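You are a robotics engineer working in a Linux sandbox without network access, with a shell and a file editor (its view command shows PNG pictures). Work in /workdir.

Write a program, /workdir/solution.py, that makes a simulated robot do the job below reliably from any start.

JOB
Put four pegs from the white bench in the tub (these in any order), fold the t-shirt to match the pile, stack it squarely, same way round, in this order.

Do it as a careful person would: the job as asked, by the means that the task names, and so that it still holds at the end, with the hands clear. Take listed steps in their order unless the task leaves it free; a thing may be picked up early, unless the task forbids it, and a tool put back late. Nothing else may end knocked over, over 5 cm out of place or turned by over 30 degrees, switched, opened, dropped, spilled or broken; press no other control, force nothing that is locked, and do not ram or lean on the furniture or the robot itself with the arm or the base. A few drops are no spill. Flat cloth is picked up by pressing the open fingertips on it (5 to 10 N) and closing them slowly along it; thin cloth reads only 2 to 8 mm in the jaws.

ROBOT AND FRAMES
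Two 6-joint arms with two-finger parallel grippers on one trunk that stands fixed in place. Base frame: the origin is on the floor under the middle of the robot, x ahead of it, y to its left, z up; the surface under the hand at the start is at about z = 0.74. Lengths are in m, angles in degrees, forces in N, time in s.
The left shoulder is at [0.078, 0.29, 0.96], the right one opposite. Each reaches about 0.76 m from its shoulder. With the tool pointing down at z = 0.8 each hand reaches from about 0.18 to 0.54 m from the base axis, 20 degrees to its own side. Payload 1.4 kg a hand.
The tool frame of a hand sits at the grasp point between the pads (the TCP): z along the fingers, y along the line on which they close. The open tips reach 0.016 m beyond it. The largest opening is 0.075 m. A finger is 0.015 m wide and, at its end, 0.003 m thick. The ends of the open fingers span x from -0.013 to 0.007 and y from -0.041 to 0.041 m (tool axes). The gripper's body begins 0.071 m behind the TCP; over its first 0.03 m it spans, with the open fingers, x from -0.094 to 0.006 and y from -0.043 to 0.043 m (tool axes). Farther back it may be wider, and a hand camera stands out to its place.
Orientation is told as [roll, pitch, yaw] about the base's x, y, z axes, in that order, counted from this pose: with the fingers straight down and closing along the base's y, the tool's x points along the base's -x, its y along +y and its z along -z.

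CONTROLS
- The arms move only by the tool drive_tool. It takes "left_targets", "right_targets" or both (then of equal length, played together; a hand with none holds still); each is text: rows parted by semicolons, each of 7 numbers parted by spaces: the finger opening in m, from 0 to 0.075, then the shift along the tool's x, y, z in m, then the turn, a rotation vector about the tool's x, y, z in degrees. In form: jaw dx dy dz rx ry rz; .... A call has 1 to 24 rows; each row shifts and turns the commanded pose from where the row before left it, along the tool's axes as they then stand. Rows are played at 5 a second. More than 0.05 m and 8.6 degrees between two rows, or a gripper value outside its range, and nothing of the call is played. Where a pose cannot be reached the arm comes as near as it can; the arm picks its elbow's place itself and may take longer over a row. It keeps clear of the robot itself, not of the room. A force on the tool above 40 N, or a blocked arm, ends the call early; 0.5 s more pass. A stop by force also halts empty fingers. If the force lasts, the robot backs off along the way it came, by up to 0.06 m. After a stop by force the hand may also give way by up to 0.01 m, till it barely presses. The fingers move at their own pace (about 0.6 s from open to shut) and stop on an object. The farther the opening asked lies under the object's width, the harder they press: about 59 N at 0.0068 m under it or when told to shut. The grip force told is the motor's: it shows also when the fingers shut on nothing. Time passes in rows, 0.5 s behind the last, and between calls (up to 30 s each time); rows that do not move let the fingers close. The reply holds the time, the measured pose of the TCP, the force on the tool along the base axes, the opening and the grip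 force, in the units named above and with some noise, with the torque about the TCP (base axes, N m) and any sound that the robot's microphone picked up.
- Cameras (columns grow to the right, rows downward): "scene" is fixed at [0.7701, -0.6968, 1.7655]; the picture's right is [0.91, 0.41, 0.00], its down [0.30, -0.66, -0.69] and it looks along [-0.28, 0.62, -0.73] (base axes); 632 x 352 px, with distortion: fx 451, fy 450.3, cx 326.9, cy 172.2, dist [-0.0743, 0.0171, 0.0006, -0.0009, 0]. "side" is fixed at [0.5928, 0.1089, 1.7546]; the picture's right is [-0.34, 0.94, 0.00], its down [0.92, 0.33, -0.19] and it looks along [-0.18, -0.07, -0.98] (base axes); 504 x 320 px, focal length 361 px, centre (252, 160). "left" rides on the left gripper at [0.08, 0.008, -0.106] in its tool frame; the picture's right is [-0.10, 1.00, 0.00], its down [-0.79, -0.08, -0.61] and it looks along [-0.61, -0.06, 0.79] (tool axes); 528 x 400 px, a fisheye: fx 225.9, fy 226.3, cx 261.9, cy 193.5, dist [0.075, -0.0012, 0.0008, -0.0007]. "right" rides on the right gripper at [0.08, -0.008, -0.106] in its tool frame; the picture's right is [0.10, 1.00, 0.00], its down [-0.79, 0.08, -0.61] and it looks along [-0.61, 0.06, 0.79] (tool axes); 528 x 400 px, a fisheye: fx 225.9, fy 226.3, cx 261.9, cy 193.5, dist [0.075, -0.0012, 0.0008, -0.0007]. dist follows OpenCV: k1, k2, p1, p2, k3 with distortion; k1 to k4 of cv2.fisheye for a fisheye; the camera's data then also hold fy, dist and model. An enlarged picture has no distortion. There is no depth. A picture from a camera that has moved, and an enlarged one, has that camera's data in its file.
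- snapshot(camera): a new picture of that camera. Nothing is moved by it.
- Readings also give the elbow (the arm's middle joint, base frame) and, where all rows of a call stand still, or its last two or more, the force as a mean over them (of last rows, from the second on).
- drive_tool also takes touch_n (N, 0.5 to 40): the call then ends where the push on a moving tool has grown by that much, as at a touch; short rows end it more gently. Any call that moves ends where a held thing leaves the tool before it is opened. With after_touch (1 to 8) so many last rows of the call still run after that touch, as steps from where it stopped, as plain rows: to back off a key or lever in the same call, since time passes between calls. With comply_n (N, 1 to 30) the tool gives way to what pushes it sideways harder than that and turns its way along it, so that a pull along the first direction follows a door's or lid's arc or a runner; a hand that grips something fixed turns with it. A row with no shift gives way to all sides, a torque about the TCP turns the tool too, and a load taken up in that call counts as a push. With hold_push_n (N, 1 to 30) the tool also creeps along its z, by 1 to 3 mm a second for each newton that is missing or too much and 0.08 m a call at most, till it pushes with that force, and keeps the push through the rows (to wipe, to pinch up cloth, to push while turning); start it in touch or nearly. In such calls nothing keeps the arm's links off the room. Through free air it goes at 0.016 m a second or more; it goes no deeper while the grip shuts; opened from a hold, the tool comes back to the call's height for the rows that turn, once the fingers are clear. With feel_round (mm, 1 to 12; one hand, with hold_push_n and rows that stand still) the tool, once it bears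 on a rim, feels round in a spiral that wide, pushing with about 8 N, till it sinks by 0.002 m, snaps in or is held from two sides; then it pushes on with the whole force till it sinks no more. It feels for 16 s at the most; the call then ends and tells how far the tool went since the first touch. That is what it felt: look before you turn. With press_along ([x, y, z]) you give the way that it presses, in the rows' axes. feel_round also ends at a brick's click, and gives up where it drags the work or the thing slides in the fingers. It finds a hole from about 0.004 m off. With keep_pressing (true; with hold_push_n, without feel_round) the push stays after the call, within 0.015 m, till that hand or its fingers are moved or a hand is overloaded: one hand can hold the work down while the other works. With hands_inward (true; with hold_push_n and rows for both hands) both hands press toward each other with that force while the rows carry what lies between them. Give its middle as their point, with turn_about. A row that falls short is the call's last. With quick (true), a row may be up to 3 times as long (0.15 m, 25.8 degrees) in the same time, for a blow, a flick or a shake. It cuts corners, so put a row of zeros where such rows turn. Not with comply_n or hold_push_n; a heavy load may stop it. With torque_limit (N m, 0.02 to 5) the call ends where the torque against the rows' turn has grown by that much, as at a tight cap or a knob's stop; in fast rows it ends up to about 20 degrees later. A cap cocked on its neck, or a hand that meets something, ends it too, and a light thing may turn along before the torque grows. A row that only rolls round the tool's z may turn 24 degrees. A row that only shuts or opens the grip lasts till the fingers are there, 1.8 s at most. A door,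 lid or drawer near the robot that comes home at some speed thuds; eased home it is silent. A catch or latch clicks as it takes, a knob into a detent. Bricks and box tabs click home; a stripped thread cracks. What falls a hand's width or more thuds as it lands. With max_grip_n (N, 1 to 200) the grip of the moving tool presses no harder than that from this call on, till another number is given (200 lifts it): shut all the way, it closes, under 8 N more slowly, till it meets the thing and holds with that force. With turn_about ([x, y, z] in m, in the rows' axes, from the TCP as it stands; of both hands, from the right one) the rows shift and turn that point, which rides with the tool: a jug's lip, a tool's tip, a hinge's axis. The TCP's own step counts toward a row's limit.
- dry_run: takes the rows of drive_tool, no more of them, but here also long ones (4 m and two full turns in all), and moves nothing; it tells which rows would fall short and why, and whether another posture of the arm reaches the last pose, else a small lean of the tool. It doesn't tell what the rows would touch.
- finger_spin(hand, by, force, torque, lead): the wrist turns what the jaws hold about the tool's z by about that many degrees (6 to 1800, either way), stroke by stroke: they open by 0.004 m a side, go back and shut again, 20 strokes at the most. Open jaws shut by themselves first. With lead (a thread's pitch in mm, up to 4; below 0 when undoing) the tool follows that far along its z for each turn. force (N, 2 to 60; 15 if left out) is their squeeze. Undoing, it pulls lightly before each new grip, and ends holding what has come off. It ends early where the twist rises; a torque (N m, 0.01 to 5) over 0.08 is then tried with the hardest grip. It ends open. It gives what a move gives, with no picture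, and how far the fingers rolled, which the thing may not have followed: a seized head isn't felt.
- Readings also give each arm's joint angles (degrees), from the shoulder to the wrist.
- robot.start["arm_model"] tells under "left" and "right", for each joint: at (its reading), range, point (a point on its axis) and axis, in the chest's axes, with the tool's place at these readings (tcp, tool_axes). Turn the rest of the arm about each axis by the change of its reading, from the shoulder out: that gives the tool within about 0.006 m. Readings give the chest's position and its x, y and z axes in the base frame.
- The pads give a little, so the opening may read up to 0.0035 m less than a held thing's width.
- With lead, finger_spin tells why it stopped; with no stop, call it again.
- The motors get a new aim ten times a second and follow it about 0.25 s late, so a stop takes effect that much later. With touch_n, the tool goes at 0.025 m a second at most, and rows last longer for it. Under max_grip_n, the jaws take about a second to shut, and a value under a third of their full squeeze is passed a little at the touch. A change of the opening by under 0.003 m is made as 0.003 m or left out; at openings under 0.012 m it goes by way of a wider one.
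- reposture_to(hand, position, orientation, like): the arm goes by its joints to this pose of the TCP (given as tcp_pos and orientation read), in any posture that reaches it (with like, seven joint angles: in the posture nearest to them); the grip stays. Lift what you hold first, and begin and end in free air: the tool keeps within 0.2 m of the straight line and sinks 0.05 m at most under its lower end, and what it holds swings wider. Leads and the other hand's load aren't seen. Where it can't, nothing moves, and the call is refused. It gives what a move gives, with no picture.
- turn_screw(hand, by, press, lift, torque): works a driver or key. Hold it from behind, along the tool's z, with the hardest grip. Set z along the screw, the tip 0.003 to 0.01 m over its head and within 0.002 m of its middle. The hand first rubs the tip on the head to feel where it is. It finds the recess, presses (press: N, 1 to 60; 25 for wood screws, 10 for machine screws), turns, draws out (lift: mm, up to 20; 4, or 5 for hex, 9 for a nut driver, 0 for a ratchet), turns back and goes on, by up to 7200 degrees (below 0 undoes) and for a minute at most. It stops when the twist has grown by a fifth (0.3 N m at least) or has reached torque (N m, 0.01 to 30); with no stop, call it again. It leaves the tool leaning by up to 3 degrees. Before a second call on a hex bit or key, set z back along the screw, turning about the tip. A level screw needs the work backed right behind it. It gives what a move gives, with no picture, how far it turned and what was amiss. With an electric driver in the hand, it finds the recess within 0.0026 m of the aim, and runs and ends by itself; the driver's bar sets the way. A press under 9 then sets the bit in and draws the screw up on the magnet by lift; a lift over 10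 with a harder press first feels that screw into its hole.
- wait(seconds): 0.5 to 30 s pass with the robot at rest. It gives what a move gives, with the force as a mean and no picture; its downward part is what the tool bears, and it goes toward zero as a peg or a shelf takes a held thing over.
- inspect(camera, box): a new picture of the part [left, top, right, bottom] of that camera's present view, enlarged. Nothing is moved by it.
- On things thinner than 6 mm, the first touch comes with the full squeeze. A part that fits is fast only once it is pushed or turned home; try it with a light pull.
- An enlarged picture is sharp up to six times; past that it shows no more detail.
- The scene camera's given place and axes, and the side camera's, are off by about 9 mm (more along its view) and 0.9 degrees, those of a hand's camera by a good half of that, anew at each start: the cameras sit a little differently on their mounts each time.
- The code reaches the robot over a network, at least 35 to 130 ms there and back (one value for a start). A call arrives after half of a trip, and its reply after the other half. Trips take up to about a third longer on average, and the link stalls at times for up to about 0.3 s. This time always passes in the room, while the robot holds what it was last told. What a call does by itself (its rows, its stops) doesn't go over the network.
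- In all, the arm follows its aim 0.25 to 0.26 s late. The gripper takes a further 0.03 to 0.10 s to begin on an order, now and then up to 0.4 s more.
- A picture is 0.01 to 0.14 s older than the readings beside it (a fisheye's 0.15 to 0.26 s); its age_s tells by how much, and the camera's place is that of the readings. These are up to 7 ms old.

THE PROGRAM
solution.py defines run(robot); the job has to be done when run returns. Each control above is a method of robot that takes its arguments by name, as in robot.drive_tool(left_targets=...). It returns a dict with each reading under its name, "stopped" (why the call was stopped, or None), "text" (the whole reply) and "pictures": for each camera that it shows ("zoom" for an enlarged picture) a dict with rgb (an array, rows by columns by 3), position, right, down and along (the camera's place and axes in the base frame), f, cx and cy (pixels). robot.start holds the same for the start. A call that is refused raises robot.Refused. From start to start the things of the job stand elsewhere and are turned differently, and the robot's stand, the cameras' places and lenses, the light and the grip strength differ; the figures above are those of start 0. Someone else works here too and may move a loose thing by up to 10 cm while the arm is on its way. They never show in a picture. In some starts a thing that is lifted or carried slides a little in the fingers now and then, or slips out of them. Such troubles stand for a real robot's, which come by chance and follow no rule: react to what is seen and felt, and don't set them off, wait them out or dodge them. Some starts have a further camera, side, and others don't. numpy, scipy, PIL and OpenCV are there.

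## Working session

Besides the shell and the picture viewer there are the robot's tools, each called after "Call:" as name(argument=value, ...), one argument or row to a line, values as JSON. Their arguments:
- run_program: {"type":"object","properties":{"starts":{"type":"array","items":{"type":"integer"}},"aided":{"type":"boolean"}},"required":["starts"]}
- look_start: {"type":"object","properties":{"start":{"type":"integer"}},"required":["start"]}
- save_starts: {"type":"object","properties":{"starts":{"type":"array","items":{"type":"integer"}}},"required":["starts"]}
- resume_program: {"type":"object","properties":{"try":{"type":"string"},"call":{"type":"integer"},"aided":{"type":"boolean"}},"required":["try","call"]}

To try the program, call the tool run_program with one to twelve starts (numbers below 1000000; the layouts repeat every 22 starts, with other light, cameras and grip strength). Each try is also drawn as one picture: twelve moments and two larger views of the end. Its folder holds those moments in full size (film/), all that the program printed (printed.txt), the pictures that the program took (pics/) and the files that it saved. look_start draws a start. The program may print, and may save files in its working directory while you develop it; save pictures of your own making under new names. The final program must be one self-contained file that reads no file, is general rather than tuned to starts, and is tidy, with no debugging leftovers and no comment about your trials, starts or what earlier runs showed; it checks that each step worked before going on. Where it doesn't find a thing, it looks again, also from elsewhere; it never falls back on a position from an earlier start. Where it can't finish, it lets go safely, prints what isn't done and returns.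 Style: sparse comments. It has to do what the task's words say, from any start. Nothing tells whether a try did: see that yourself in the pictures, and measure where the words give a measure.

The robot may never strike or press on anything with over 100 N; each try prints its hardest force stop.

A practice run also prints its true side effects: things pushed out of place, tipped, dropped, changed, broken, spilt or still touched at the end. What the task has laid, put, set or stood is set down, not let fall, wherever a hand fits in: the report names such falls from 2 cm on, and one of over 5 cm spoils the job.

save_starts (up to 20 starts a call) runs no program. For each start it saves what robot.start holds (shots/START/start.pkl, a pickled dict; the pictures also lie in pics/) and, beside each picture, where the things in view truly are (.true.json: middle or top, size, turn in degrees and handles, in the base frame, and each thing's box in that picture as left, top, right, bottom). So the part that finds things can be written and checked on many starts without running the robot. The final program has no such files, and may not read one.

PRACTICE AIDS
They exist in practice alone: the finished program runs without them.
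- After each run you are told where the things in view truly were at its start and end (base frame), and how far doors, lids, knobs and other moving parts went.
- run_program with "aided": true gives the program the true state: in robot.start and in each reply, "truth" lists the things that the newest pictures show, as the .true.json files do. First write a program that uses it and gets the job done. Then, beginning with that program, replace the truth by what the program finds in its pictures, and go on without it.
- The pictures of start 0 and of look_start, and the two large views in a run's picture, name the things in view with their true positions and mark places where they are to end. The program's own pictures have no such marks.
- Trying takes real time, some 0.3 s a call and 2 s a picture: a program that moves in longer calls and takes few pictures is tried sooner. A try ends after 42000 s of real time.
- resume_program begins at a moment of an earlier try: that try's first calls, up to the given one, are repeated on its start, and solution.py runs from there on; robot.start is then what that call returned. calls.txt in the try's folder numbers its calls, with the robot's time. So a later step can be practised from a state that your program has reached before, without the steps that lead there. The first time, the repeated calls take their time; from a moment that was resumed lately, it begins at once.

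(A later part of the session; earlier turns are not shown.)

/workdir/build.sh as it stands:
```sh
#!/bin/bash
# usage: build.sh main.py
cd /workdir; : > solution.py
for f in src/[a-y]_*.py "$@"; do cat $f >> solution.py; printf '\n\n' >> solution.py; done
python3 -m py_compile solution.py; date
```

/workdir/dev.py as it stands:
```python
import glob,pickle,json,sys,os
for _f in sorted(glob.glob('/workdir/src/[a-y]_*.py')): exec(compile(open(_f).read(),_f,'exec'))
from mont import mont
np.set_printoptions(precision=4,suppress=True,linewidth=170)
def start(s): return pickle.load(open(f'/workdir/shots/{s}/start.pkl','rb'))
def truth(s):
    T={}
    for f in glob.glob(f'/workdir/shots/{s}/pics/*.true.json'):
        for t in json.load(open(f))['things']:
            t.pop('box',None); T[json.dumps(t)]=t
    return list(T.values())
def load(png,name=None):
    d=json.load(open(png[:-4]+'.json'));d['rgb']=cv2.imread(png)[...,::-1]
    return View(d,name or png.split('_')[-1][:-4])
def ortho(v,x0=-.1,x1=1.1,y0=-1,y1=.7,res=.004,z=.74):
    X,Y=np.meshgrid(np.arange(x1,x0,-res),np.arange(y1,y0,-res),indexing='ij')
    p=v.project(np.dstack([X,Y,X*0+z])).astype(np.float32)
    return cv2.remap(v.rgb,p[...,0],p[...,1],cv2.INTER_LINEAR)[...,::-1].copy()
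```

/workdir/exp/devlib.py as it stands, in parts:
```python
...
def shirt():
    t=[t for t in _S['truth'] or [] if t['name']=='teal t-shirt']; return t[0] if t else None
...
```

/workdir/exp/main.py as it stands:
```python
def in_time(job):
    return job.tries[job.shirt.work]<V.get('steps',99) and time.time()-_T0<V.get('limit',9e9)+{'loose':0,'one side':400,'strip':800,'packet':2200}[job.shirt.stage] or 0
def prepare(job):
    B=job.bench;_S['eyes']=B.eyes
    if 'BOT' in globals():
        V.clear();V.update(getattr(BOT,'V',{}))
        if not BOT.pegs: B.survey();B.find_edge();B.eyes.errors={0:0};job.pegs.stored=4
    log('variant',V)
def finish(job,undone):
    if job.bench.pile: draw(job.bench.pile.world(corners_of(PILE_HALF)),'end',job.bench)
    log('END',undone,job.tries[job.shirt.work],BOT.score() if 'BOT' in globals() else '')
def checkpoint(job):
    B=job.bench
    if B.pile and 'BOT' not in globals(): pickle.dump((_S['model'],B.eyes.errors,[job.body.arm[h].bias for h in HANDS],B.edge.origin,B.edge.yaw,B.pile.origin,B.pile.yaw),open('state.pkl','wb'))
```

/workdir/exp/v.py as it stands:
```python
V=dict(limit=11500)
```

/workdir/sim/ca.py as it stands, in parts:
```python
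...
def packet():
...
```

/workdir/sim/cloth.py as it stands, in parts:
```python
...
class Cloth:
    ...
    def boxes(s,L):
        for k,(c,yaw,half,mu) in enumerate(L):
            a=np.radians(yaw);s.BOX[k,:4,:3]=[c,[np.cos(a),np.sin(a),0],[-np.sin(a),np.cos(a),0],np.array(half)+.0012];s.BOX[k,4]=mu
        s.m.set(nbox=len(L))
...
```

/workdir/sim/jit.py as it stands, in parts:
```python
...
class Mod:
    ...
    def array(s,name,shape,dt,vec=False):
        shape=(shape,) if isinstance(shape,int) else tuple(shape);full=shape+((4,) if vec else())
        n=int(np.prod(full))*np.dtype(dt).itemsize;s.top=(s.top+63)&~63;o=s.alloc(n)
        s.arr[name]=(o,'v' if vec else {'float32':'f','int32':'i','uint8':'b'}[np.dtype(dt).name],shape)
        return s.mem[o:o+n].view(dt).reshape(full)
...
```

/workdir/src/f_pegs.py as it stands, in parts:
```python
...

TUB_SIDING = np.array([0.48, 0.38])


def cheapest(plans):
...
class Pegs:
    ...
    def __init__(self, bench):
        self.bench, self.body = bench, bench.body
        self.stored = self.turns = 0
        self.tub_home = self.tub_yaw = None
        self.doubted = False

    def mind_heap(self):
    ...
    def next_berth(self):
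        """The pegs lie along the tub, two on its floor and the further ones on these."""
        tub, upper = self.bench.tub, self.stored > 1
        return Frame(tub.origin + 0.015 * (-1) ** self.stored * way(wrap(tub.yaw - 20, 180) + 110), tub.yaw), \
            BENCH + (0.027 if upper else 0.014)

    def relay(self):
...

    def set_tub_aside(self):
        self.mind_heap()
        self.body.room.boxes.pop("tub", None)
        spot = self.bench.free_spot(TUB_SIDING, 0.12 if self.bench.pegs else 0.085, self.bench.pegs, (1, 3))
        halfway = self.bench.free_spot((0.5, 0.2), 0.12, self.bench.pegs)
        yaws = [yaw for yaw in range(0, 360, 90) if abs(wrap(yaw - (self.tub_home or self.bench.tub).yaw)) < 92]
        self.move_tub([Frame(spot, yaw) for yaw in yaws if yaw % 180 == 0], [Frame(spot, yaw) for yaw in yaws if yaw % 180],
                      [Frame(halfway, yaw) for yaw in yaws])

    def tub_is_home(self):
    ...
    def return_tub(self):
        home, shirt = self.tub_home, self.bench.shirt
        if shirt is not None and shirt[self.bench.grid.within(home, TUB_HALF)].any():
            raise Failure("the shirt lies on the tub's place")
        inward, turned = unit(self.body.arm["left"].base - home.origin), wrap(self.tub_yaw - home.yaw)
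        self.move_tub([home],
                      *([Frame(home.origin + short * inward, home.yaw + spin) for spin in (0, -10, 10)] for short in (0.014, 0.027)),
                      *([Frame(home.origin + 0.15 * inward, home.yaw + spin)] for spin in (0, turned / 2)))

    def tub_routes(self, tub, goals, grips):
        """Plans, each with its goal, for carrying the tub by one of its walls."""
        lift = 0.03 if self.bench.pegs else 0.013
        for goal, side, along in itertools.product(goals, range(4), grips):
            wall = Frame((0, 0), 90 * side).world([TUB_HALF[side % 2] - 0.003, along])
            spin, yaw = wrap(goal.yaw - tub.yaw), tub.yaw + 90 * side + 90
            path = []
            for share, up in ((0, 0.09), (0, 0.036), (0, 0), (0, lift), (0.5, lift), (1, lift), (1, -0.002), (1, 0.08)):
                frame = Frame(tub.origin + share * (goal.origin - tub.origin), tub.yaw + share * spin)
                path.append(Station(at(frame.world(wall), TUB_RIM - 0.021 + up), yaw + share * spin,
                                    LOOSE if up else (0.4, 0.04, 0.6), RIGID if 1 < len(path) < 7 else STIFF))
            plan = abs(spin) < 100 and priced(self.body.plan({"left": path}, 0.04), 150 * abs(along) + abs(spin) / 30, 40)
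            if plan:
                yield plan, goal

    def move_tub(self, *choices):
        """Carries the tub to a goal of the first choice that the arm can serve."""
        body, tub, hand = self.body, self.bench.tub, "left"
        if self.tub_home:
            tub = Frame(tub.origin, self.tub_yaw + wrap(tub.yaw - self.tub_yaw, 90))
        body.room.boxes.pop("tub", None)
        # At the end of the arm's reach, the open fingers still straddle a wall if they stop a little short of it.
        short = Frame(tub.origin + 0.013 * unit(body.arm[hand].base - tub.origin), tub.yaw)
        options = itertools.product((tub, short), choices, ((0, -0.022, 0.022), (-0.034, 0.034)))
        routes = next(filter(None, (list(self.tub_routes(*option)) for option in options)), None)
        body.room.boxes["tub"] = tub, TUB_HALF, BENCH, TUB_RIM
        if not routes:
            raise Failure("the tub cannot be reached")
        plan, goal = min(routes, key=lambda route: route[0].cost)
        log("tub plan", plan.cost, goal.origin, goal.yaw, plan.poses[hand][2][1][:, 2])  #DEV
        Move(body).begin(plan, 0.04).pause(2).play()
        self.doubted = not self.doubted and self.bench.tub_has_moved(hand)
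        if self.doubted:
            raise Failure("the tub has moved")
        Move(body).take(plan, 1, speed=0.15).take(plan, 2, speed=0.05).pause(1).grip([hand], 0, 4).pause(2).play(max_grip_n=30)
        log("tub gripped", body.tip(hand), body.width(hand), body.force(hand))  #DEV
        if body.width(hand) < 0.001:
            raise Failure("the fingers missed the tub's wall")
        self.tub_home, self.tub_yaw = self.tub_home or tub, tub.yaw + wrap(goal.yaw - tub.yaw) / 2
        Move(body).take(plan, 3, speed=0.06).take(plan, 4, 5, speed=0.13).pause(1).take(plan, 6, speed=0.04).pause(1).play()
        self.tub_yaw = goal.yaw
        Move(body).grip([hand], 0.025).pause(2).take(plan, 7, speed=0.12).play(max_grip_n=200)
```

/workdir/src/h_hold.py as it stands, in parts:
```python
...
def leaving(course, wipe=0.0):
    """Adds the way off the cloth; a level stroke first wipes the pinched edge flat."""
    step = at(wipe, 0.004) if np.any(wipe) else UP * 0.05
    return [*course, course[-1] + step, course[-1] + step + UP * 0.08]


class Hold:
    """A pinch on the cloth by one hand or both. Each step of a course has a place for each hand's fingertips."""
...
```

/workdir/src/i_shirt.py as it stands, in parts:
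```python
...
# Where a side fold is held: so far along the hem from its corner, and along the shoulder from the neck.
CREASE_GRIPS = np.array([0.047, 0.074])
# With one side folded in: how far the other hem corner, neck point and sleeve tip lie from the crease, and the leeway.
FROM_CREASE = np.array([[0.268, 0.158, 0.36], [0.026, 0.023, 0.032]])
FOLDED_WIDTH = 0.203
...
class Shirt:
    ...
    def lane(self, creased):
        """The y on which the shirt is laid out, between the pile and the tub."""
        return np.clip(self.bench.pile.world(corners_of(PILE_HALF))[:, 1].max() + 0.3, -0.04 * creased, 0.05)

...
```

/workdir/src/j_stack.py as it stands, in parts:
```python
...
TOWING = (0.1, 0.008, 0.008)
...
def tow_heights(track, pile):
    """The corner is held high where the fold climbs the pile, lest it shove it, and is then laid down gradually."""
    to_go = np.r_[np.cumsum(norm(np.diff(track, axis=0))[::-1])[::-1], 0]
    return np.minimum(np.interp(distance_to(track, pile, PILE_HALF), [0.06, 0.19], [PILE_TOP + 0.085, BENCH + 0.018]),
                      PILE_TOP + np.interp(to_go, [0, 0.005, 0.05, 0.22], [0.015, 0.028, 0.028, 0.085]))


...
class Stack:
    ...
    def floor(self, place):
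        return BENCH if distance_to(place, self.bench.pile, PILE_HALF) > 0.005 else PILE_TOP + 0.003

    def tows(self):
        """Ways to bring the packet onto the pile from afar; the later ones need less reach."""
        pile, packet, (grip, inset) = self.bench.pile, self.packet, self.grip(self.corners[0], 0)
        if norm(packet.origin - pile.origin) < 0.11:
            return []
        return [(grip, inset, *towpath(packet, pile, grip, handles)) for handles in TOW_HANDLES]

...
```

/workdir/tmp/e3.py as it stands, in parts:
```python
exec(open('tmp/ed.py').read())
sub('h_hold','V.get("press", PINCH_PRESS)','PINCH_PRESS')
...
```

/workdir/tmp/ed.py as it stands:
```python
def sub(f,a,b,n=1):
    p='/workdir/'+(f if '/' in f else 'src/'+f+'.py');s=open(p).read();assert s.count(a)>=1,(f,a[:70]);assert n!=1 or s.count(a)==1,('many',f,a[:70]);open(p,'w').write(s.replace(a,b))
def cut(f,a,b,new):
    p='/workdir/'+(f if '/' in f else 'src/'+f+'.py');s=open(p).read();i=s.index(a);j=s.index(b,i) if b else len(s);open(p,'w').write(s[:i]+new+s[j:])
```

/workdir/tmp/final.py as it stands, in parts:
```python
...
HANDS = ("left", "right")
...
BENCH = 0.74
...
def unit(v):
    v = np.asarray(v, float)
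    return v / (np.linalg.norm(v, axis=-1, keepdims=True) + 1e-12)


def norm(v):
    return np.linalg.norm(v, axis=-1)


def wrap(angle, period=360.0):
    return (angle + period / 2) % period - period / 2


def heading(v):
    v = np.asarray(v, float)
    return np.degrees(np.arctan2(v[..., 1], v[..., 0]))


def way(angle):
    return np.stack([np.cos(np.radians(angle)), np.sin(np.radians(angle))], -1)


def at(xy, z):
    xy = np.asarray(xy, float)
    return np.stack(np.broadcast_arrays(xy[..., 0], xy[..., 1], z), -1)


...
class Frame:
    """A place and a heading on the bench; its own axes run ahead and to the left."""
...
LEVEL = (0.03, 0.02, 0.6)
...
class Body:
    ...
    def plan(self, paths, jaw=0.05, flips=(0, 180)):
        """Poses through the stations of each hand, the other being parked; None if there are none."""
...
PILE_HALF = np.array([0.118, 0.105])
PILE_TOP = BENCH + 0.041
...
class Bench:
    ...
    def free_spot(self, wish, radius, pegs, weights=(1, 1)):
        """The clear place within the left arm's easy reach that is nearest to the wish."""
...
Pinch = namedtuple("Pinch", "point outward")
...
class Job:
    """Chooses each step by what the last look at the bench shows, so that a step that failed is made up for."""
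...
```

```bash
cd /workdir && export OPENBLAS_NUM_THREADS=1; python3 - <<'E'
exec(open('tmp/ed.py').read())
sub('f_pegs','''        self.tub_home = self.tub_yaw = None
''','''        self.tub_home = self.tub_yaw = None
        self.across = 90
''')
sub('f_pegs','''        tub, upper = self.bench.tub, self.stored > 1
        return Frame(tub.origin + 0.015 * (-1) ** self.stored * way(wrap(tub.yaw - 20, 180) + 110), tub.yaw), \\
            BENCH + (0.027 if upper else 0.014)
''','''        tub, height = self.bench.tub, BENCH + (0.027 if self.stored > 1 else 0.014)
        self.across += wrap(tub.yaw + 90 - self.across, 180)
        return Frame(tub.origin + 0.015 * (-1) ** self.stored * way(self.across), tub.yaw), height
''')
sub('f_pegs','''    def set_tub_aside(self):
''','''    def inward(self, tub):
        """The way from the tub to the left shoulder, or to the right one where only that arm reaches it."""
        left, right = (self.body.arm[hand].base - tub.origin for hand in HANDS)
        return unit(left if norm(left) < max(norm(right), 0.76) else right)

    def set_tub_aside(self):
''')
sub('f_pegs','''        halfway = self.bench.free_spot((0.5, 0.2), 0.12, self.bench.pegs)
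''','''        halfway, middle = (self.bench.free_spot(wish, 0.12, self.bench.pegs) for wish in ((0.5, 0.2), TUB_HANDOVER))
''')
sub('f_pegs','''                      [Frame(halfway, yaw) for yaw in yaws])
''','''                      [Frame(halfway, yaw) for yaw in yaws], [Frame(middle, self.bench.tub.yaw + spin) for spin in (0, 25)])
''')
sub('f_pegs','''        inward, turned = unit(self.body.arm["left"].base - home.origin), wrap(self.tub_yaw - home.yaw)
''','''        inward, turned = self.inward(home), wrap(self.tub_yaw - home.yaw)
''')
sub('f_pegs','''                      *([Frame(home.origin + 0.15 * inward, home.yaw + spin)] for spin in (0, turned / 2)))
''','''                      *([Frame(spot, home.yaw + spin)] for spot in (home.origin + 0.15 * inward, TUB_HANDOVER) for spin in (0, turned / 2)))
''')
sub('f_pegs','''TUB_SIDING = np.array([0.48, 0.38])
''','''TUB_SIDING = np.array([0.48, 0.38])
TUB_HANDOVER = np.array([0.55, 0.02])
''')
sub('f_pegs','''for goal, side, along in itertools.product(goals, range(4), grips):''','''for hand, goal, side, along in itertools.product(HANDS, goals, range(4), grips):''')
sub('f_pegs','''self.body.plan({"left": path}, 0.04)''','''self.body.plan({hand: path}, 0.04)''')
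sub('f_pegs','''                yield plan, goal
''','''                yield plan, hand, goal
''')
sub('f_pegs','''        body, tub, hand = self.body, self.bench.tub, "left"
''','''        body, tub = self.body, self.bench.tub
''')
sub('f_pegs','''0.013 * unit(body.arm[hand].base - tub.origin), tub.yaw)''','''0.013 * self.inward(tub), tub.yaw)''')
sub('f_pegs','''        plan, goal = min(routes''','''        plan, hand, goal = min(routes''')
sub('f_pegs','''log("tub plan", plan.cost''','''log("tub plan", hand, plan.cost''')
sub('f_pegs','''that the arm can serve''','''that an arm can serve''')
sub('i_shirt','CREASE_GRIPS = np.array([0.047, 0.074])','CREASE_GRIPS = np.array([0.047, 0.065])')
sub('i_shirt','[[0.268, 0.158, 0.36],','[[0.268, 0.151, 0.353],')
E
cat src/h_hold.py; ls runs | grep -E 'start(3|25)$'; grep -E 'STEP|FAIL|END|seen|edge' $(ls -d runs/*_start25 | tail -1)/log.txt | cut -c1-160 | head -20
cat > tmp/mc.py <<'E'
exec(open('/workdir/dev.py').read())
import time
np.set_printoptions(precision=3,suppress=True,linewidth=200)
log=lambda *a:0;draw=log;_S={};V={}
class R: start=dict(pickle.load(open('runs/026_start123/rec.pkl','rb'))[0],pictures={})
J=Job(R);B=J.bench;S=J.stack;dice=np.random.default_rng(1)
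for n in range(60):
    pile=Frame((dice.uniform(.33,.63),dice.uniform(-.70,-.39)),dice.uniform(-42,42));B.pile=pile
    J.body.room.boxes['pile']=pile,PILE_HALF,BENCH,PILE_TOP
    S.packet=Frame((.407,J.shirt.lane(True)+.118),92);S.corners=np.array([[-.112,-.104],[-.112,.104]])
    out=[]
    for grip,inset,track,turns in S.tows():
        pinch = Pinch(track[0], S.packet.yaw + heading(np.sign(grip)))
        course = leaving(at(track, tow_heights(track, pile))[:, None], 0.015 * way(pinch.outward + turns[-1]))
        hold = Hold(J.body, [pinch], course, ["right"], np.r_[turns, turns[-1], turns[-1]], LEVEL, TOWING,S.floor(track[0]), inset)
        out.append(hold.plan and round(hold.plan.cost,1))
        if hold.plan: break
    print(pile.origin,round(pile.yaw),round(norm(pile.origin-[.06,-.3]),2),out,'' if out[-1] is not None else 'NO', track[-1])
E
python3 - < tmp/mc.py
```

```text
# ---------------------------------------------------------------- holding cloth

ARM_LENGTH = 0.732
PINCH_SWEEP = 0.018
PINCH_DEPTH = 0.002
PINCH_PRESS = 5.0
ONE_LAYER = 0.001
TWO_LAYERS = 0.002


class Miss(Failure):
    """A step failed before it had changed anything."""


def swivel(places):
    """How far the line between two hands is turned from straight across."""
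    return wrap(heading(places[0] - places[1]) - 90) if len(places) > 1 else 0.0


def abreast(xy, z, span, turned=0.0):
    """Places for the two hands on either side of a point."""
    return at(np.asarray(xy) + np.outer([0.5, -0.5], span * way(90 + turned)), np.asarray(z, float))


def outstretched(body, y, z):
    """The farthest places ahead at which the two hands can hold cloth."""
    bases, (offset, height) = np.array([body.arm[h].base for h in HANDS]), body.arm["left"].shoulder
    radius = offset + np.sqrt(ARM_LENGTH ** 2 - (z - height) ** 2)
    return at(np.c_[bases[:, 0] + np.sqrt(radius ** 2 - (y - bases[:, 1]) ** 2), y], z)


def arc(first, last, height, count=6):
    """A course over a bow of this height."""
    angles = np.linspace(0, np.pi, count + 1)[1:]
    return [first + (last - first) * (1 - np.cos(a)) / 2 + np.outer(height, UP) * np.sin(a) for a in angles]


def leaving(course, wipe=0.0):
    """Adds the way off the cloth; a level stroke first wipes the pinched edge flat."""
    step = at(wipe, 0.004) if np.any(wipe) else UP * 0.05
    return [*course, course[-1] + step, course[-1] + step + UP * 0.08]


class Hold:
    """A pinch on the cloth by one hand or both. Each step of a course has a place for each hand's fingertips."""

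    def __init__(self, body, pinches, course, hands=HANDS, turns=0.0, firm=LEVEL, guide=LOOSE, floor=BENCH, inset=INSET):
        points, outward = (np.array(column, float) for column in zip(*pinches))
        jaw = inset + PINCH_SWEEP
        self.body, self.hands, self.jaw, self.twist, self.plan = body, hands, jaw, outward - 90 - swivel(points), None
        ahead = [(places, turned, guide, SUPPLE) for places, turned in zip(course, np.broadcast_to(turns, len(course)))]
        for first, flips in ((-1, (0, 180)), (0, (0,))):
            closing = way(self.twist + 90 + swivel(points))
            spots = points + closing * jaw / 2 * np.clip(1.5 * (closing * way(outward)).sum(1, keepdims=True), -1, 1)
            steps = [(at(spots, floor + 0.11), 0, LOOSE, SUPPLE), (at(spots, floor + 0.026), 0, LOOSE, STIFF),
                     (at(spots, floor - PINCH_DEPTH), 0, firm, RIGID), (at(points, floor - PINCH_DEPTH), 0, LOOSE, RIGID)]
            plan = self.through(steps + ahead[first:], jaw, flips)
            if not plan:
                return
            self.twist = np.array([yaw_of(plan.poses[h][2]) for h in hands]) - swivel(points)
        self.approach, self.plan = (Plan(plan.cost, {h: plan.poses[h][part] for h in hands}) for part in np.s_[:4, 4:])

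    def through(self, steps, jaw, flips=(0,)):
        return self.body.plan({h: [Station(places[i], self.twist[i] + swivel(places) + turned, firm, tie)
                                   for places, turned, firm, tie in steps] for i, h in enumerate(self.hands)}, jaw, flips)

    def onward(self, course):
        """A plan for a further course, from where the hands are."""
        present = np.array([yaw_of(self.body.row[h]) for h in self.hands]) - swivel(self.tips())
        self.twist = present + np.clip(wrap(self.twist - present), -25, 25)
        plan = self.through([(places, 0, LOOSE, SUPPLE) for places in course], 0.03)
        if not plan:
            raise Failure("the hands cannot carry the cloth there")
        return plan

    def tips(self):
        return np.array([self.body.tip(h) for h in self.hands])

    def gripping(self, least=ONE_LAYER):
        return (np.array([self.body.width(h) for h in self.hands]) > least).all()

    def pinch(self, least=ONE_LAYER):
        """Presses the inner finger on the cloth, and sweeps the edge up against it with the outer one."""
        body, plan = self.body, self.approach
        move = Move(body).begin(plan, self.jaw).take(plan, 1, speed=0.25).take(plan, 2, speed=0.07)
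        done = move.pause(1).press(self.hands, PINCH_PRESS + body.urge, 2).take(plan, 3, speed=0.028, jaw=0).attempt()
        log("pinched", self.tips().tolist(), [body.width(h) for h in self.hands], [body.force(h)[2] for h in self.hands])  #DEV
        held("pinch")  #DEV
        if not self.gripping():
            body.urge = min(body.urge + 1.5, 4.5)
        if not (done and self.gripping(least)):
            raise Miss("the fingers did not get hold of the cloth")

    def lift(self):
        return Move(self.body).press(self.hands, 0)

    def release(self, move, plan):
        """Ends a movement by opening the fingers and leaving by the last two stations of its plan."""
        move.pause(1).grip(self.hands, 0.028, 2).pause(1).take(plan, -2, speed=0.14).take(plan, -1, speed=0.3).park().play()


def easiest(holds):
    holds = [hold for hold in holds if hold.plan]
    log("easiest", [hold.plan.cost for hold in holds])  #DEV
    if not holds:
        raise Miss("the hands cannot reach the cloth there")
    return min(holds, key=lambda hold: hold.plan.cost)
007_start3
024_start25
028_start25
[0 0s 0] STEP Bench.get_bearings loose
[5 2s 7] seen [['tub', array([ 0.787, -0.111]), 18]] 0
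[34 38s 57] seen [['tub', array([ 0.787, -0.111]), 18]] 0
[34 38s 58] edge [ 0.068 -0.068] -45.0 121
[34 38s 58] seen [['tub', array([ 0.767, -0.102]), 17]] 0
[54 58s 88] seen [['tub', array([ 0.763, -0.104]), 18]] 0
[59 61s 94] seen [['tub', array([ 0.767, -0.102]), 16]] 0
[59 61s 94] STEP Bench.search loose
[79 80s 120] seen [['tub', array([ 0.762, -0.103]), 16]] 0
[79 80s 120] STEP Bench.search loose
[100 101s 147] seen [['tub', array([ 0.763, -0.104]), 17]] 0
[100 101s 147] STEP Bench.search loose
[121 122s 176] seen [['tub', array([ 0.762, -0.103]), 18]] 0
[121 122s 176] STEP Bench.search loose
[142 143s 204] seen [['tub', array([ 0.763, -0.104]), 17]] 0
[142 143s 204] STEP Pegs.store_one loose
[142 143s 205] FAIL the tub cannot be reached
[147 146s 211] seen [['tub', array([ 0.767, -0.103]), 16]] 0
[147 146s 211] STEP Pegs.store_one loose
[147 146s 212] FAIL the tub cannot be reached
[ 0.484 -0.405] -30 0.44 [np.float64(0.7)]  [ 0.355 -0.434]
[ 0.615 -0.603] -6 0.63 [np.float64(2.1)]  [ 0.508 -0.68 ]
[ 0.578 -0.573] 4 0.59 [np.float64(1.3)]  [ 0.487 -0.669]
[ 0.338 -0.466] 3 0.32 [np.float64(0.2)]  [ 0.246 -0.56 ]
[ 0.429 -0.456] -17 0.4 [np.float64(0.3)]  [ 0.31  -0.513]
[ 0.466 -0.658] -8 0.54 [np.float64(0.8)]  [ 0.357 -0.732]
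[ 0.391 -0.619] 21 0.46 [np.float64(0.3)]  [ 0.332 -0.736]
[ 0.414 -0.55 ] 40 0.43 [np.float64(0.3)]  [ 0.397 -0.68 ]
[ 0.618 -0.475] 3 0.59 [np.float64(1.5)]  [ 0.526 -0.57 ]
[ 0.413 -0.65 ] 39 0.5 [np.float64(0.5)]  [ 0.394 -0.781]
[ 0.485 -0.664] 10 0.56 [np.float64(0.9)]  [ 0.405 -0.769]
[ 0.563 -0.51 ] 35 0.55 [np.float64(0.8)]  [ 0.534 -0.639]
[ 0.342 -0.536] -3 0.37 [np.float64(0.2)]  [ 0.239 -0.619]
[ 0.349 -0.501] 30 0.35 [np.float64(0.2)]  [ 0.308 -0.627]
[ 0.508 -0.619] 29 0.55 [np.float64(0.8)]  [ 0.465 -0.744]
[ 0.483 -0.542] 21 0.49 [np.float64(0.4)]  [ 0.424 -0.66 ]
[ 0.374 -0.446] 15 0.35 [np.float64(0.3)]  [ 0.304 -0.557]
[ 0.566 -0.641] 25 0.61 [np.float64(1.5)]  [ 0.516 -0.763]
[ 0.387 -0.675] 30 0.5 [np.float64(0.5)]  [ 0.347 -0.8  ]
[ 0.588 -0.428] -2 0.54 [np.float64(1.1)]  [ 0.487 -0.513]
[ 0.412 -0.698] 12 0.53 [np.float64(0.6)]  [ 0.336 -0.805]
[ 0.546 -0.441] -18 0.51 [np.float64(0.9)]  [ 0.425 -0.494]
[ 0.395 -0.502] 26 0.39 [np.float64(0.2)]  [ 0.345 -0.624]
[ 0.619 -0.653] -1 0.66 [np.float64(2.5)]  [ 0.519 -0.739]
[ 0.598 -0.569] 8 0.6 [np.float64(1.5)]  [ 0.513 -0.67 ]
[ 0.337 -0.491] 35 0.34 [np.float64(0.2)]  [ 0.309 -0.62 ]
[ 0.578 -0.425] 13 0.53 [np.float64(1.0)]  [ 0.504 -0.534]
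[ 0.404 -0.462] -24 0.38 [np.float64(0.3)]  [ 0.278 -0.503]
[ 0.579 -0.681] 27 0.64 [np.float64(1.9)]  [ 0.533 -0.804]
[ 0.379 -0.584] -15 0.43 [np.float64(0.3)]  [ 0.262 -0.643]
[ 0.537 -0.645] -9 0.59 [np.float64(1.3)]  [ 0.427 -0.718]
[ 0.332 -0.619] -7 0.42 [np.float64(0.2)]  [ 0.225 -0.695]
[ 0.362 -0.504] -10 0.36 [np.float64(0.2)]  [ 0.25  -0.574]
[ 0.548 -0.497] -6 0.53 [np.float64(0.8)]  [ 0.442 -0.576]
[ 0.59  -0.504] 26 0.57 [np.float64(1.1)]  [ 0.541 -0.627]
[ 0.433 -0.531] -26 0.44 [np.float64(0.4)]  [ 0.306 -0.569]
[ 0.629 -0.625] -20 0.65 [np.float64(2.7)]  [ 0.506 -0.674]
[ 0.352 -0.62 ] 22 0.43 [np.float64(0.3)]  [ 0.295 -0.739]
[ 0.539 -0.66 ] -10 0.6 [np.float64(1.4)]  [ 0.427 -0.73 ]
[ 0.456 -0.494] -4 0.44 [np.float64(0.3)]  [ 0.353 -0.576]
[ 0.506 -0.44 ] 19 0.47 [np.float64(0.5)]  [ 0.443 -0.555]
[ 0.44  -0.561] -11 0.46 [np.float64(0.4)]  [ 0.327 -0.629]
[ 0.363 -0.637] -18 0.45 [np.float64(0.3)]  [ 0.243 -0.691]
[ 0.424 -0.603] 6 0.47 [np.float64(0.4)]  [ 0.337 -0.702]
[ 0.622 -0.46 ] 24 0.58 [np.float64(1.4)]  [ 0.569 -0.581]
[ 0.558 -0.515] 35 0.54 [np.float64(0.8)]  [ 0.529 -0.644]
[ 0.537 -0.545] -36 0.54 [np.float64(1.0)]  [ 0.406 -0.56 ]
[ 0.477 -0.634] -31 0.53 [np.float64(0.9)]  [ 0.347 -0.66 ]
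[ 0.482 -0.457] -17 0.45 [np.float64(0.5)]  [ 0.362 -0.512]
[ 0.561 -0.537] -29 0.55 [np.float64(1.2)]  [ 0.432 -0.566]
[ 0.619 -0.575] -17 0.62 [np.float64(2.1)]  [ 0.5   -0.631]
[ 0.584 -0.661] 20 0.64 [np.float64(1.8)]  [ 0.522 -0.778]
[ 0.386 -0.578] -23 0.43 [np.float64(0.3)]  [ 0.262 -0.623]
[ 0.582 -0.579] 40 0.59 [np.float64(1.3)]  [ 0.564 -0.71 ]
[ 0.518 -0.485] 2 0.49 [np.float64(0.6)]  [ 0.423 -0.577]
[ 0.423 -0.577] 37 0.46 [np.float64(0.3)]  [ 0.398 -0.707]
[ 0.39  -0.394] 22 0.34 [np.float64(0.6)]  [ 0.332 -0.512]
[ 0.438 -0.501] -10 0.43 [np.float64(0.3)]  [ 0.326 -0.572]
[ 0.444 -0.544] -41 0.46 [np.float64(0.5)]  [ 0.313 -0.548]
[ 0.478 -0.399] -18 0.43 [np.float64(0.7)]  [ 0.358 -0.453]
```

```bash
cd /workdir && echo "V=dict(steps=0)" > exp/v.py && ./build.sh exp/devlib.py exp/main.py exp/v.py
```

```text
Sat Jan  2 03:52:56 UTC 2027
```

Call:
run_program(
  starts=[3,25,9,14,15,20,21,400],
)

```text
start 3: the program ran to its end; ended at 267 s after 215 calls; force stops 0; side effects: none; picture: runs/041_start3/film.png
truly, at the start (base frame, m): peg middle [0.561, 0.082, 0.748], turned 129.0 degrees; peg tub top [0.774, -0.106, 0.744], turned 17.0 degrees; peg middle [0.483, 0.081, 0.748], turned -40.0 degrees; peg middle [0.381, 0.128, 0.748], turned 63.0 degrees; peg middle [0.675, 0.327, 0.748], turned 180.0 degrees; teal t-shirt middle [0.343, -0.147, 0.77], its own corners (two of the hem, then the upper outer ends) [[0.269, -0.118, 0.742], [0.329, -0.175, 0.745], [0.321, -0.231, 0.741], [0.299, -0.052, 0.741]], the middle of its top edge [0.439, -0.184, 0.749], 18% lying open; folded teal t-shirt middle [0.095, -0.298, 0.771], turned -140.0 degrees; folded teal t-shirt middle [0.084, -0.305, 0.75], turned -143.0 degrees
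truly, at the end (base frame, m): peg middle [0.767, -0.086, 0.752], turned -159.0 degrees; peg tub top [0.765, -0.101, 0.744], turned 21.0 degrees; peg middle [0.776, -0.117, 0.752], turned -165.0 degrees; peg middle [0.765, -0.104, 0.763], turned 19.0 degrees; peg middle [0.776, -0.122, 0.768], turned -162.0 degrees; teal t-shirt middle [0.343, -0.147, 0.77], its own corners (two of the hem, then the upper outer ends) [[0.269, -0.118, 0.742], [0.329, -0.175, 0.745], [0.321, -0.231, 0.741], [0.299, -0.052, 0.741]], the middle of its top edge [0.439, -0.184, 0.749], 18% lying open
Not done: the t-shirt is not neatly folded; the t-shirt does not lie squarely on the pile. Last trouble: it did not come out right.

start 25: the program ran to its end; ended at 253 s after 215 calls; force stops 0; side effects: none; picture: runs/041_start25/film.png
truly, at the start (base frame, m): peg middle [0.561, 0.082, 0.748], turned 129.0 degrees; peg tub top [0.774, -0.106, 0.744], turned 17.0 degrees; peg middle [0.483, 0.081, 0.748], turned -40.0 degrees; peg middle [0.381, 0.128, 0.748], turned 63.0 degrees; peg middle [0.675, 0.327, 0.748], turned 180.0 degrees; teal t-shirt middle [0.343, -0.147, 0.77], its own corners (two of the hem, then the upper outer ends) [[0.269, -0.118, 0.742], [0.329, -0.175, 0.745], [0.321, -0.231, 0.741], [0.299, -0.052, 0.741]], the middle of its top edge [0.439, -0.184, 0.749], 18% lying open; folded teal t-shirt middle [0.095, -0.298, 0.771], turned -140.0 degrees; folded teal t-shirt middle [0.084, -0.305, 0.75], turned -143.0 degrees
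truly, at the end (base frame, m): peg middle [0.763, -0.085, 0.752], turned -164.0 degrees; peg tub top [0.76, -0.104, 0.744], turned 19.0 degrees; peg middle [0.772, -0.12, 0.752], turned -160.0 degrees; peg middle [0.76, -0.106, 0.751], turned 19.0 degrees; peg middle [0.77, -0.121, 0.768], turned -160.0 degrees; teal t-shirt middle [0.343, -0.147, 0.77], its own corners (two of the hem, then the upper outer ends) [[0.269, -0.118, 0.742], [0.329, -0.175, 0.745], [0.321, -0.231, 0.741], [0.299, -0.052, 0.741]], the middle of its top edge [0.439, -0.184, 0.749], 18% lying open
Not done: the t-shirt is not neatly folded; the t-shirt does not lie squarely on the pile. Last trouble: it did not come out right.

start 9: the program ran to its end; ended at 153 s after 115 calls; force stops 0; side effects: none; picture: runs/041_start9/film.png
truly, at the start (base frame, m): peg middle [0.319, 0.027, 0.748], turned -26.0 degrees; peg tub top [0.686, -0.059, 0.744], turned -85.0 degrees; peg middle [0.398, 0.214, 0.748], turned -154.0 degrees; peg middle [0.445, 0.13, 0.748], turned -151.0 degrees; peg middle [0.576, 0.186, 0.748], turned -78.0 degrees; teal t-shirt middle [0.46, -0.12, 0.77], its own corners (two of the hem, then the upper outer ends) [[0.383, -0.142, 0.742], [0.465, -0.15, 0.745], [0.493, -0.2, 0.741], [0.367, -0.071, 0.741]], the middle of its top edge [0.558, -0.091, 0.749], 17% lying open; tub middle [0.686, -0.059, 0.765], turned -85.0 degrees
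truly, at the end (base frame, m): peg middle [0.704, -0.061, 0.752], turned 90.0 degrees; peg tub top [0.681, -0.063, 0.744], turned -88.0 degrees; peg middle [0.66, -0.059, 0.752], turned -85.0 degrees; peg middle [0.678, -0.066, 0.751], turned 94.0 degrees; peg middle [0.662, -0.062, 0.768], turned 102.0 degrees; teal t-shirt middle [0.46, -0.12, 0.77], its own corners (two of the hem, then the upper outer ends) [[0.383, -0.142, 0.742], [0.465, -0.15, 0.745], [0.493, -0.2, 0.741], [0.367, -0.071, 0.741]], the middle of its top edge [0.558, -0.091, 0.749], 17% lying open
Not done: the t-shirt is not neatly folded; the t-shirt does not lie squarely on the pile. Last trouble: the tub has moved.

start 14: the program ran to its end; ended at 197 s after 141 calls; force stops 0; side effects: none; picture: runs/041_start14/film.png
truly, at the start (base frame, m): peg middle [0.448, 0.075, 0.748], turned 168.0 degrees; peg tub top [0.644, -0.01, 0.744], turned 59.0 degrees; peg middle [0.385, 0.321, 0.748], turned 37.0 degrees; peg middle [0.732, 0.386, 0.748], turned 105.0 degrees; peg middle [0.264, 0.263, 0.748], turned 12.0 degrees; teal t-shirt middle [0.352, -0.22, 0.77], its own corners (two of the hem, then the upper outer ends) [[0.271, -0.214, 0.742], [0.346, -0.25, 0.745], [0.356, -0.306, 0.741], [0.28, -0.142, 0.741]], the middle of its top edge [0.453, -0.225, 0.749], 18% lying open
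truly, at the end (base frame, m): peg middle [0.625, 0.0, 0.768], turned 60.0 degrees; peg tub top [0.644, -0.006, 0.744], turned 60.0 degrees; peg middle [0.627, 0.001, 0.752], turned 66.0 degrees; peg middle [0.653, -0.015, 0.752], turned 68.0 degrees; peg middle [0.657, -0.006, 0.768], turned -112.0 degrees; teal t-shirt middle [0.352, -0.22, 0.77], its own corners (two of the hem, then the upper outer ends) [[0.271, -0.214, 0.742], [0.346, -0.25, 0.745], [0.356, -0.306, 0.741], [0.28, -0.142, 0.741]], the middle of its top edge [0.453, -0.225, 0.749], 18% lying open
Not done: the t-shirt is not neatly folded; the t-shirt does not lie squarely on the pile. Last trouble: it did not come out right.

start 15: the program ran to its end; ended at 162 s after 119 calls; force stops 0; side effects: none; picture: runs/041_start15/film.png
truly, at the start (base frame, m): peg middle [0.565, 0.294, 0.748], turned 170.0 degrees; peg tub top [0.761, 0.068, 0.744], turned -17.0 degrees; peg middle [0.361, 0.047, 0.748], turned 40.0 degrees; peg middle [0.551, 0.066, 0.748], turned 102.0 degrees; peg middle [0.455, 0.336, 0.748], turned 171.0 degrees; teal t-shirt middle [0.501, -0.102, 0.77], its own corners (two of the hem, then the upper outer ends) [[0.428, -0.136, 0.742], [0.511, -0.132, 0.745], [0.546, -0.176, 0.741], [0.402, -0.069, 0.741]], the middle of its top edge [0.593, -0.059, 0.749], 18% lying open
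truly, at the end (base frame, m): peg middle [0.761, 0.091, 0.752], turned 164.0 degrees; peg tub top [0.757, 0.079, 0.744], turned -18.0 degrees; peg middle [0.753, 0.066, 0.752], turned 167.0 degrees; peg middle [0.761, 0.087, 0.768], turned 161.0 degrees; peg middle [0.751, 0.062, 0.768], turned 162.0 degrees; teal t-shirt middle [0.501, -0.102, 0.77], its own corners (two of the hem, then the upper outer ends) [[0.428, -0.136, 0.742], [0.511, -0.132, 0.745], [0.546, -0.176, 0.741], [0.402, -0.069, 0.741]], the middle of its top edge [0.593, -0.059, 0.749], 18% lying open
Not done: the t-shirt is not neatly folded; the t-shirt does not lie squarely on the pile. Last trouble: it did not come out right.

start 20: the program ran to its end; ended at 193 s after 141 calls; force stops 0; side effects: none; picture: runs/041_start20/film.png
truly, at the start (base frame, m): peg middle [0.286, -0.035, 0.748], turned -14.0 degrees; peg tub top [0.733, 0.008, 0.744], turned -92.0 degrees; peg middle [0.536, 0.352, 0.748], turned 126.0 degrees; peg middle [0.661, 0.174, 0.748], turned -14.0 degrees; peg middle [0.337, 0.288, 0.748], turned -132.0 degrees; teal t-shirt middle [0.441, -0.168, 0.77], its own corners (two of the hem, then the upper outer ends) [[0.36, -0.163, 0.742], [0.435, -0.198, 0.745], [0.446, -0.254, 0.741], [0.369, -0.091, 0.741]], the middle of its top edge [0.542, -0.172, 0.749], 18% lying open
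truly, at the end (base frame, m): peg middle [0.718, 0.014, 0.752], turned -92.0 degrees; peg tub top [0.732, 0.011, 0.744], turned -92.0 degrees; peg middle [0.74, 0.014, 0.752], turned -96.0 degrees; peg middle [0.713, 0.006, 0.768], turned 87.0 degrees; peg middle [0.766, 0.001, 0.751], turned 81.0 degrees; teal t-shirt middle [0.441, -0.168, 0.77], its own corners (two of the hem, then the upper outer ends) [[0.36, -0.163, 0.742], [0.435, -0.198, 0.745], [0.446, -0.254, 0.741], [0.369, -0.091, 0.741]], the middle of its top edge [0.542, -0.172, 0.749], 18% lying open
Not done: the t-shirt is not neatly folded; the t-shirt does not lie squarely on the pile. Last trouble: it did not come out right.

start 21: the program ran to its end; ended at 157 s after 122 calls; force stops 0; side effects: none; picture: runs/041_start21/film.png
truly, at the start (base frame, m): peg middle [0.557, 0.308, 0.748], turned -175.0 degrees; peg tub top [0.771, 0.447, 0.744], turned -123.0 degrees; peg middle [0.256, 0.503, 0.748], turned 94.0 degrees; peg middle [0.478, 0.226, 0.748], turned 136.0 degrees; peg middle [0.456, 0.541, 0.748], turned 41.0 degrees; teal t-shirt middle [0.416, 0.088, 0.77], its own corners (two of the hem, then the upper outer ends) [[0.337, 0.097, 0.742], [0.409, 0.058, 0.745], [0.416, 0.001, 0.741], [0.35, 0.169, 0.741]], the middle of its top edge [0.518, 0.077, 0.749], 18% lying open
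truly, at the end (base frame, m): peg middle [0.78, 0.444, 0.752], turned 71.0 degrees; peg tub top [0.766, 0.456, 0.744], turned -120.0 degrees; peg middle [0.754, 0.457, 0.752], turned 58.0 degrees; peg middle [0.777, 0.442, 0.768], turned 56.0 degrees; peg middle [0.754, 0.463, 0.768], turned -118.0 degrees; teal t-shirt middle [0.416, 0.088, 0.77], its own corners (two of the hem, then the upper outer ends) [[0.337, 0.097, 0.742], [0.409, 0.058, 0.745], [0.416, 0.001, 0.741], [0.35, 0.169, 0.741]], the middle of its top edge [0.518, 0.077, 0.749], 18% lying open
Not done: the t-shirt is not neatly folded; the t-shirt does not lie squarely on the pile. Last trouble: the tub has moved.

start 400: the program ran to its end; ended at 178 s after 132 calls; force stops 0; side effects: none; picture: runs/041_start400/film.png
truly, at the start (base frame, m): peg middle [0.682, -0.046, 0.748], turned -120.0 degrees; peg tub top [0.334, 0.187, 0.744], turned -70.0 degrees; peg middle [0.67, 0.292, 0.748], turned -97.0 degrees; peg middle [0.503, 0.284, 0.748], turned 172.0 degrees; peg middle [0.327, 0.325, 0.748], turned 85.0 degrees; teal t-shirt middle [0.495, -0.218, 0.77], its own corners (two of the hem, then the upper outer ends) [[0.416, -0.205, 0.742], [0.487, -0.248, 0.745], [0.491, -0.304, 0.741], [0.432, -0.134, 0.741]], the middle of its top edge [0.596, -0.234, 0.749], 18% lying open; tub middle [0.334, 0.187, 0.765], turned -70.0 degrees
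truly, at the end (base frame, m): peg middle [0.344, 0.205, 0.752], turned -64.0 degrees; peg tub top [0.336, 0.197, 0.744], turned -70.0 degrees; peg middle [0.318, 0.2, 0.752], turned -71.0 degrees; peg middle [0.352, 0.197, 0.768], turned 108.0 degrees; peg middle [0.326, 0.192, 0.768], turned 111.0 degrees; teal t-shirt middle [0.495, -0.218, 0.77], its own corners (two of the hem, then the upper outer ends) [[0.416, -0.205, 0.742], [0.487, -0.248, 0.745], [0.491, -0.304, 0.741], [0.432, -0.134, 0.741]], the middle of its top edge [0.596, -0.234, 0.749], 18% lying open
Not done: the t-shirt is not neatly folded; the t-shirt does not lie squarely on the pile. Last trouble: it did not come out right.
```

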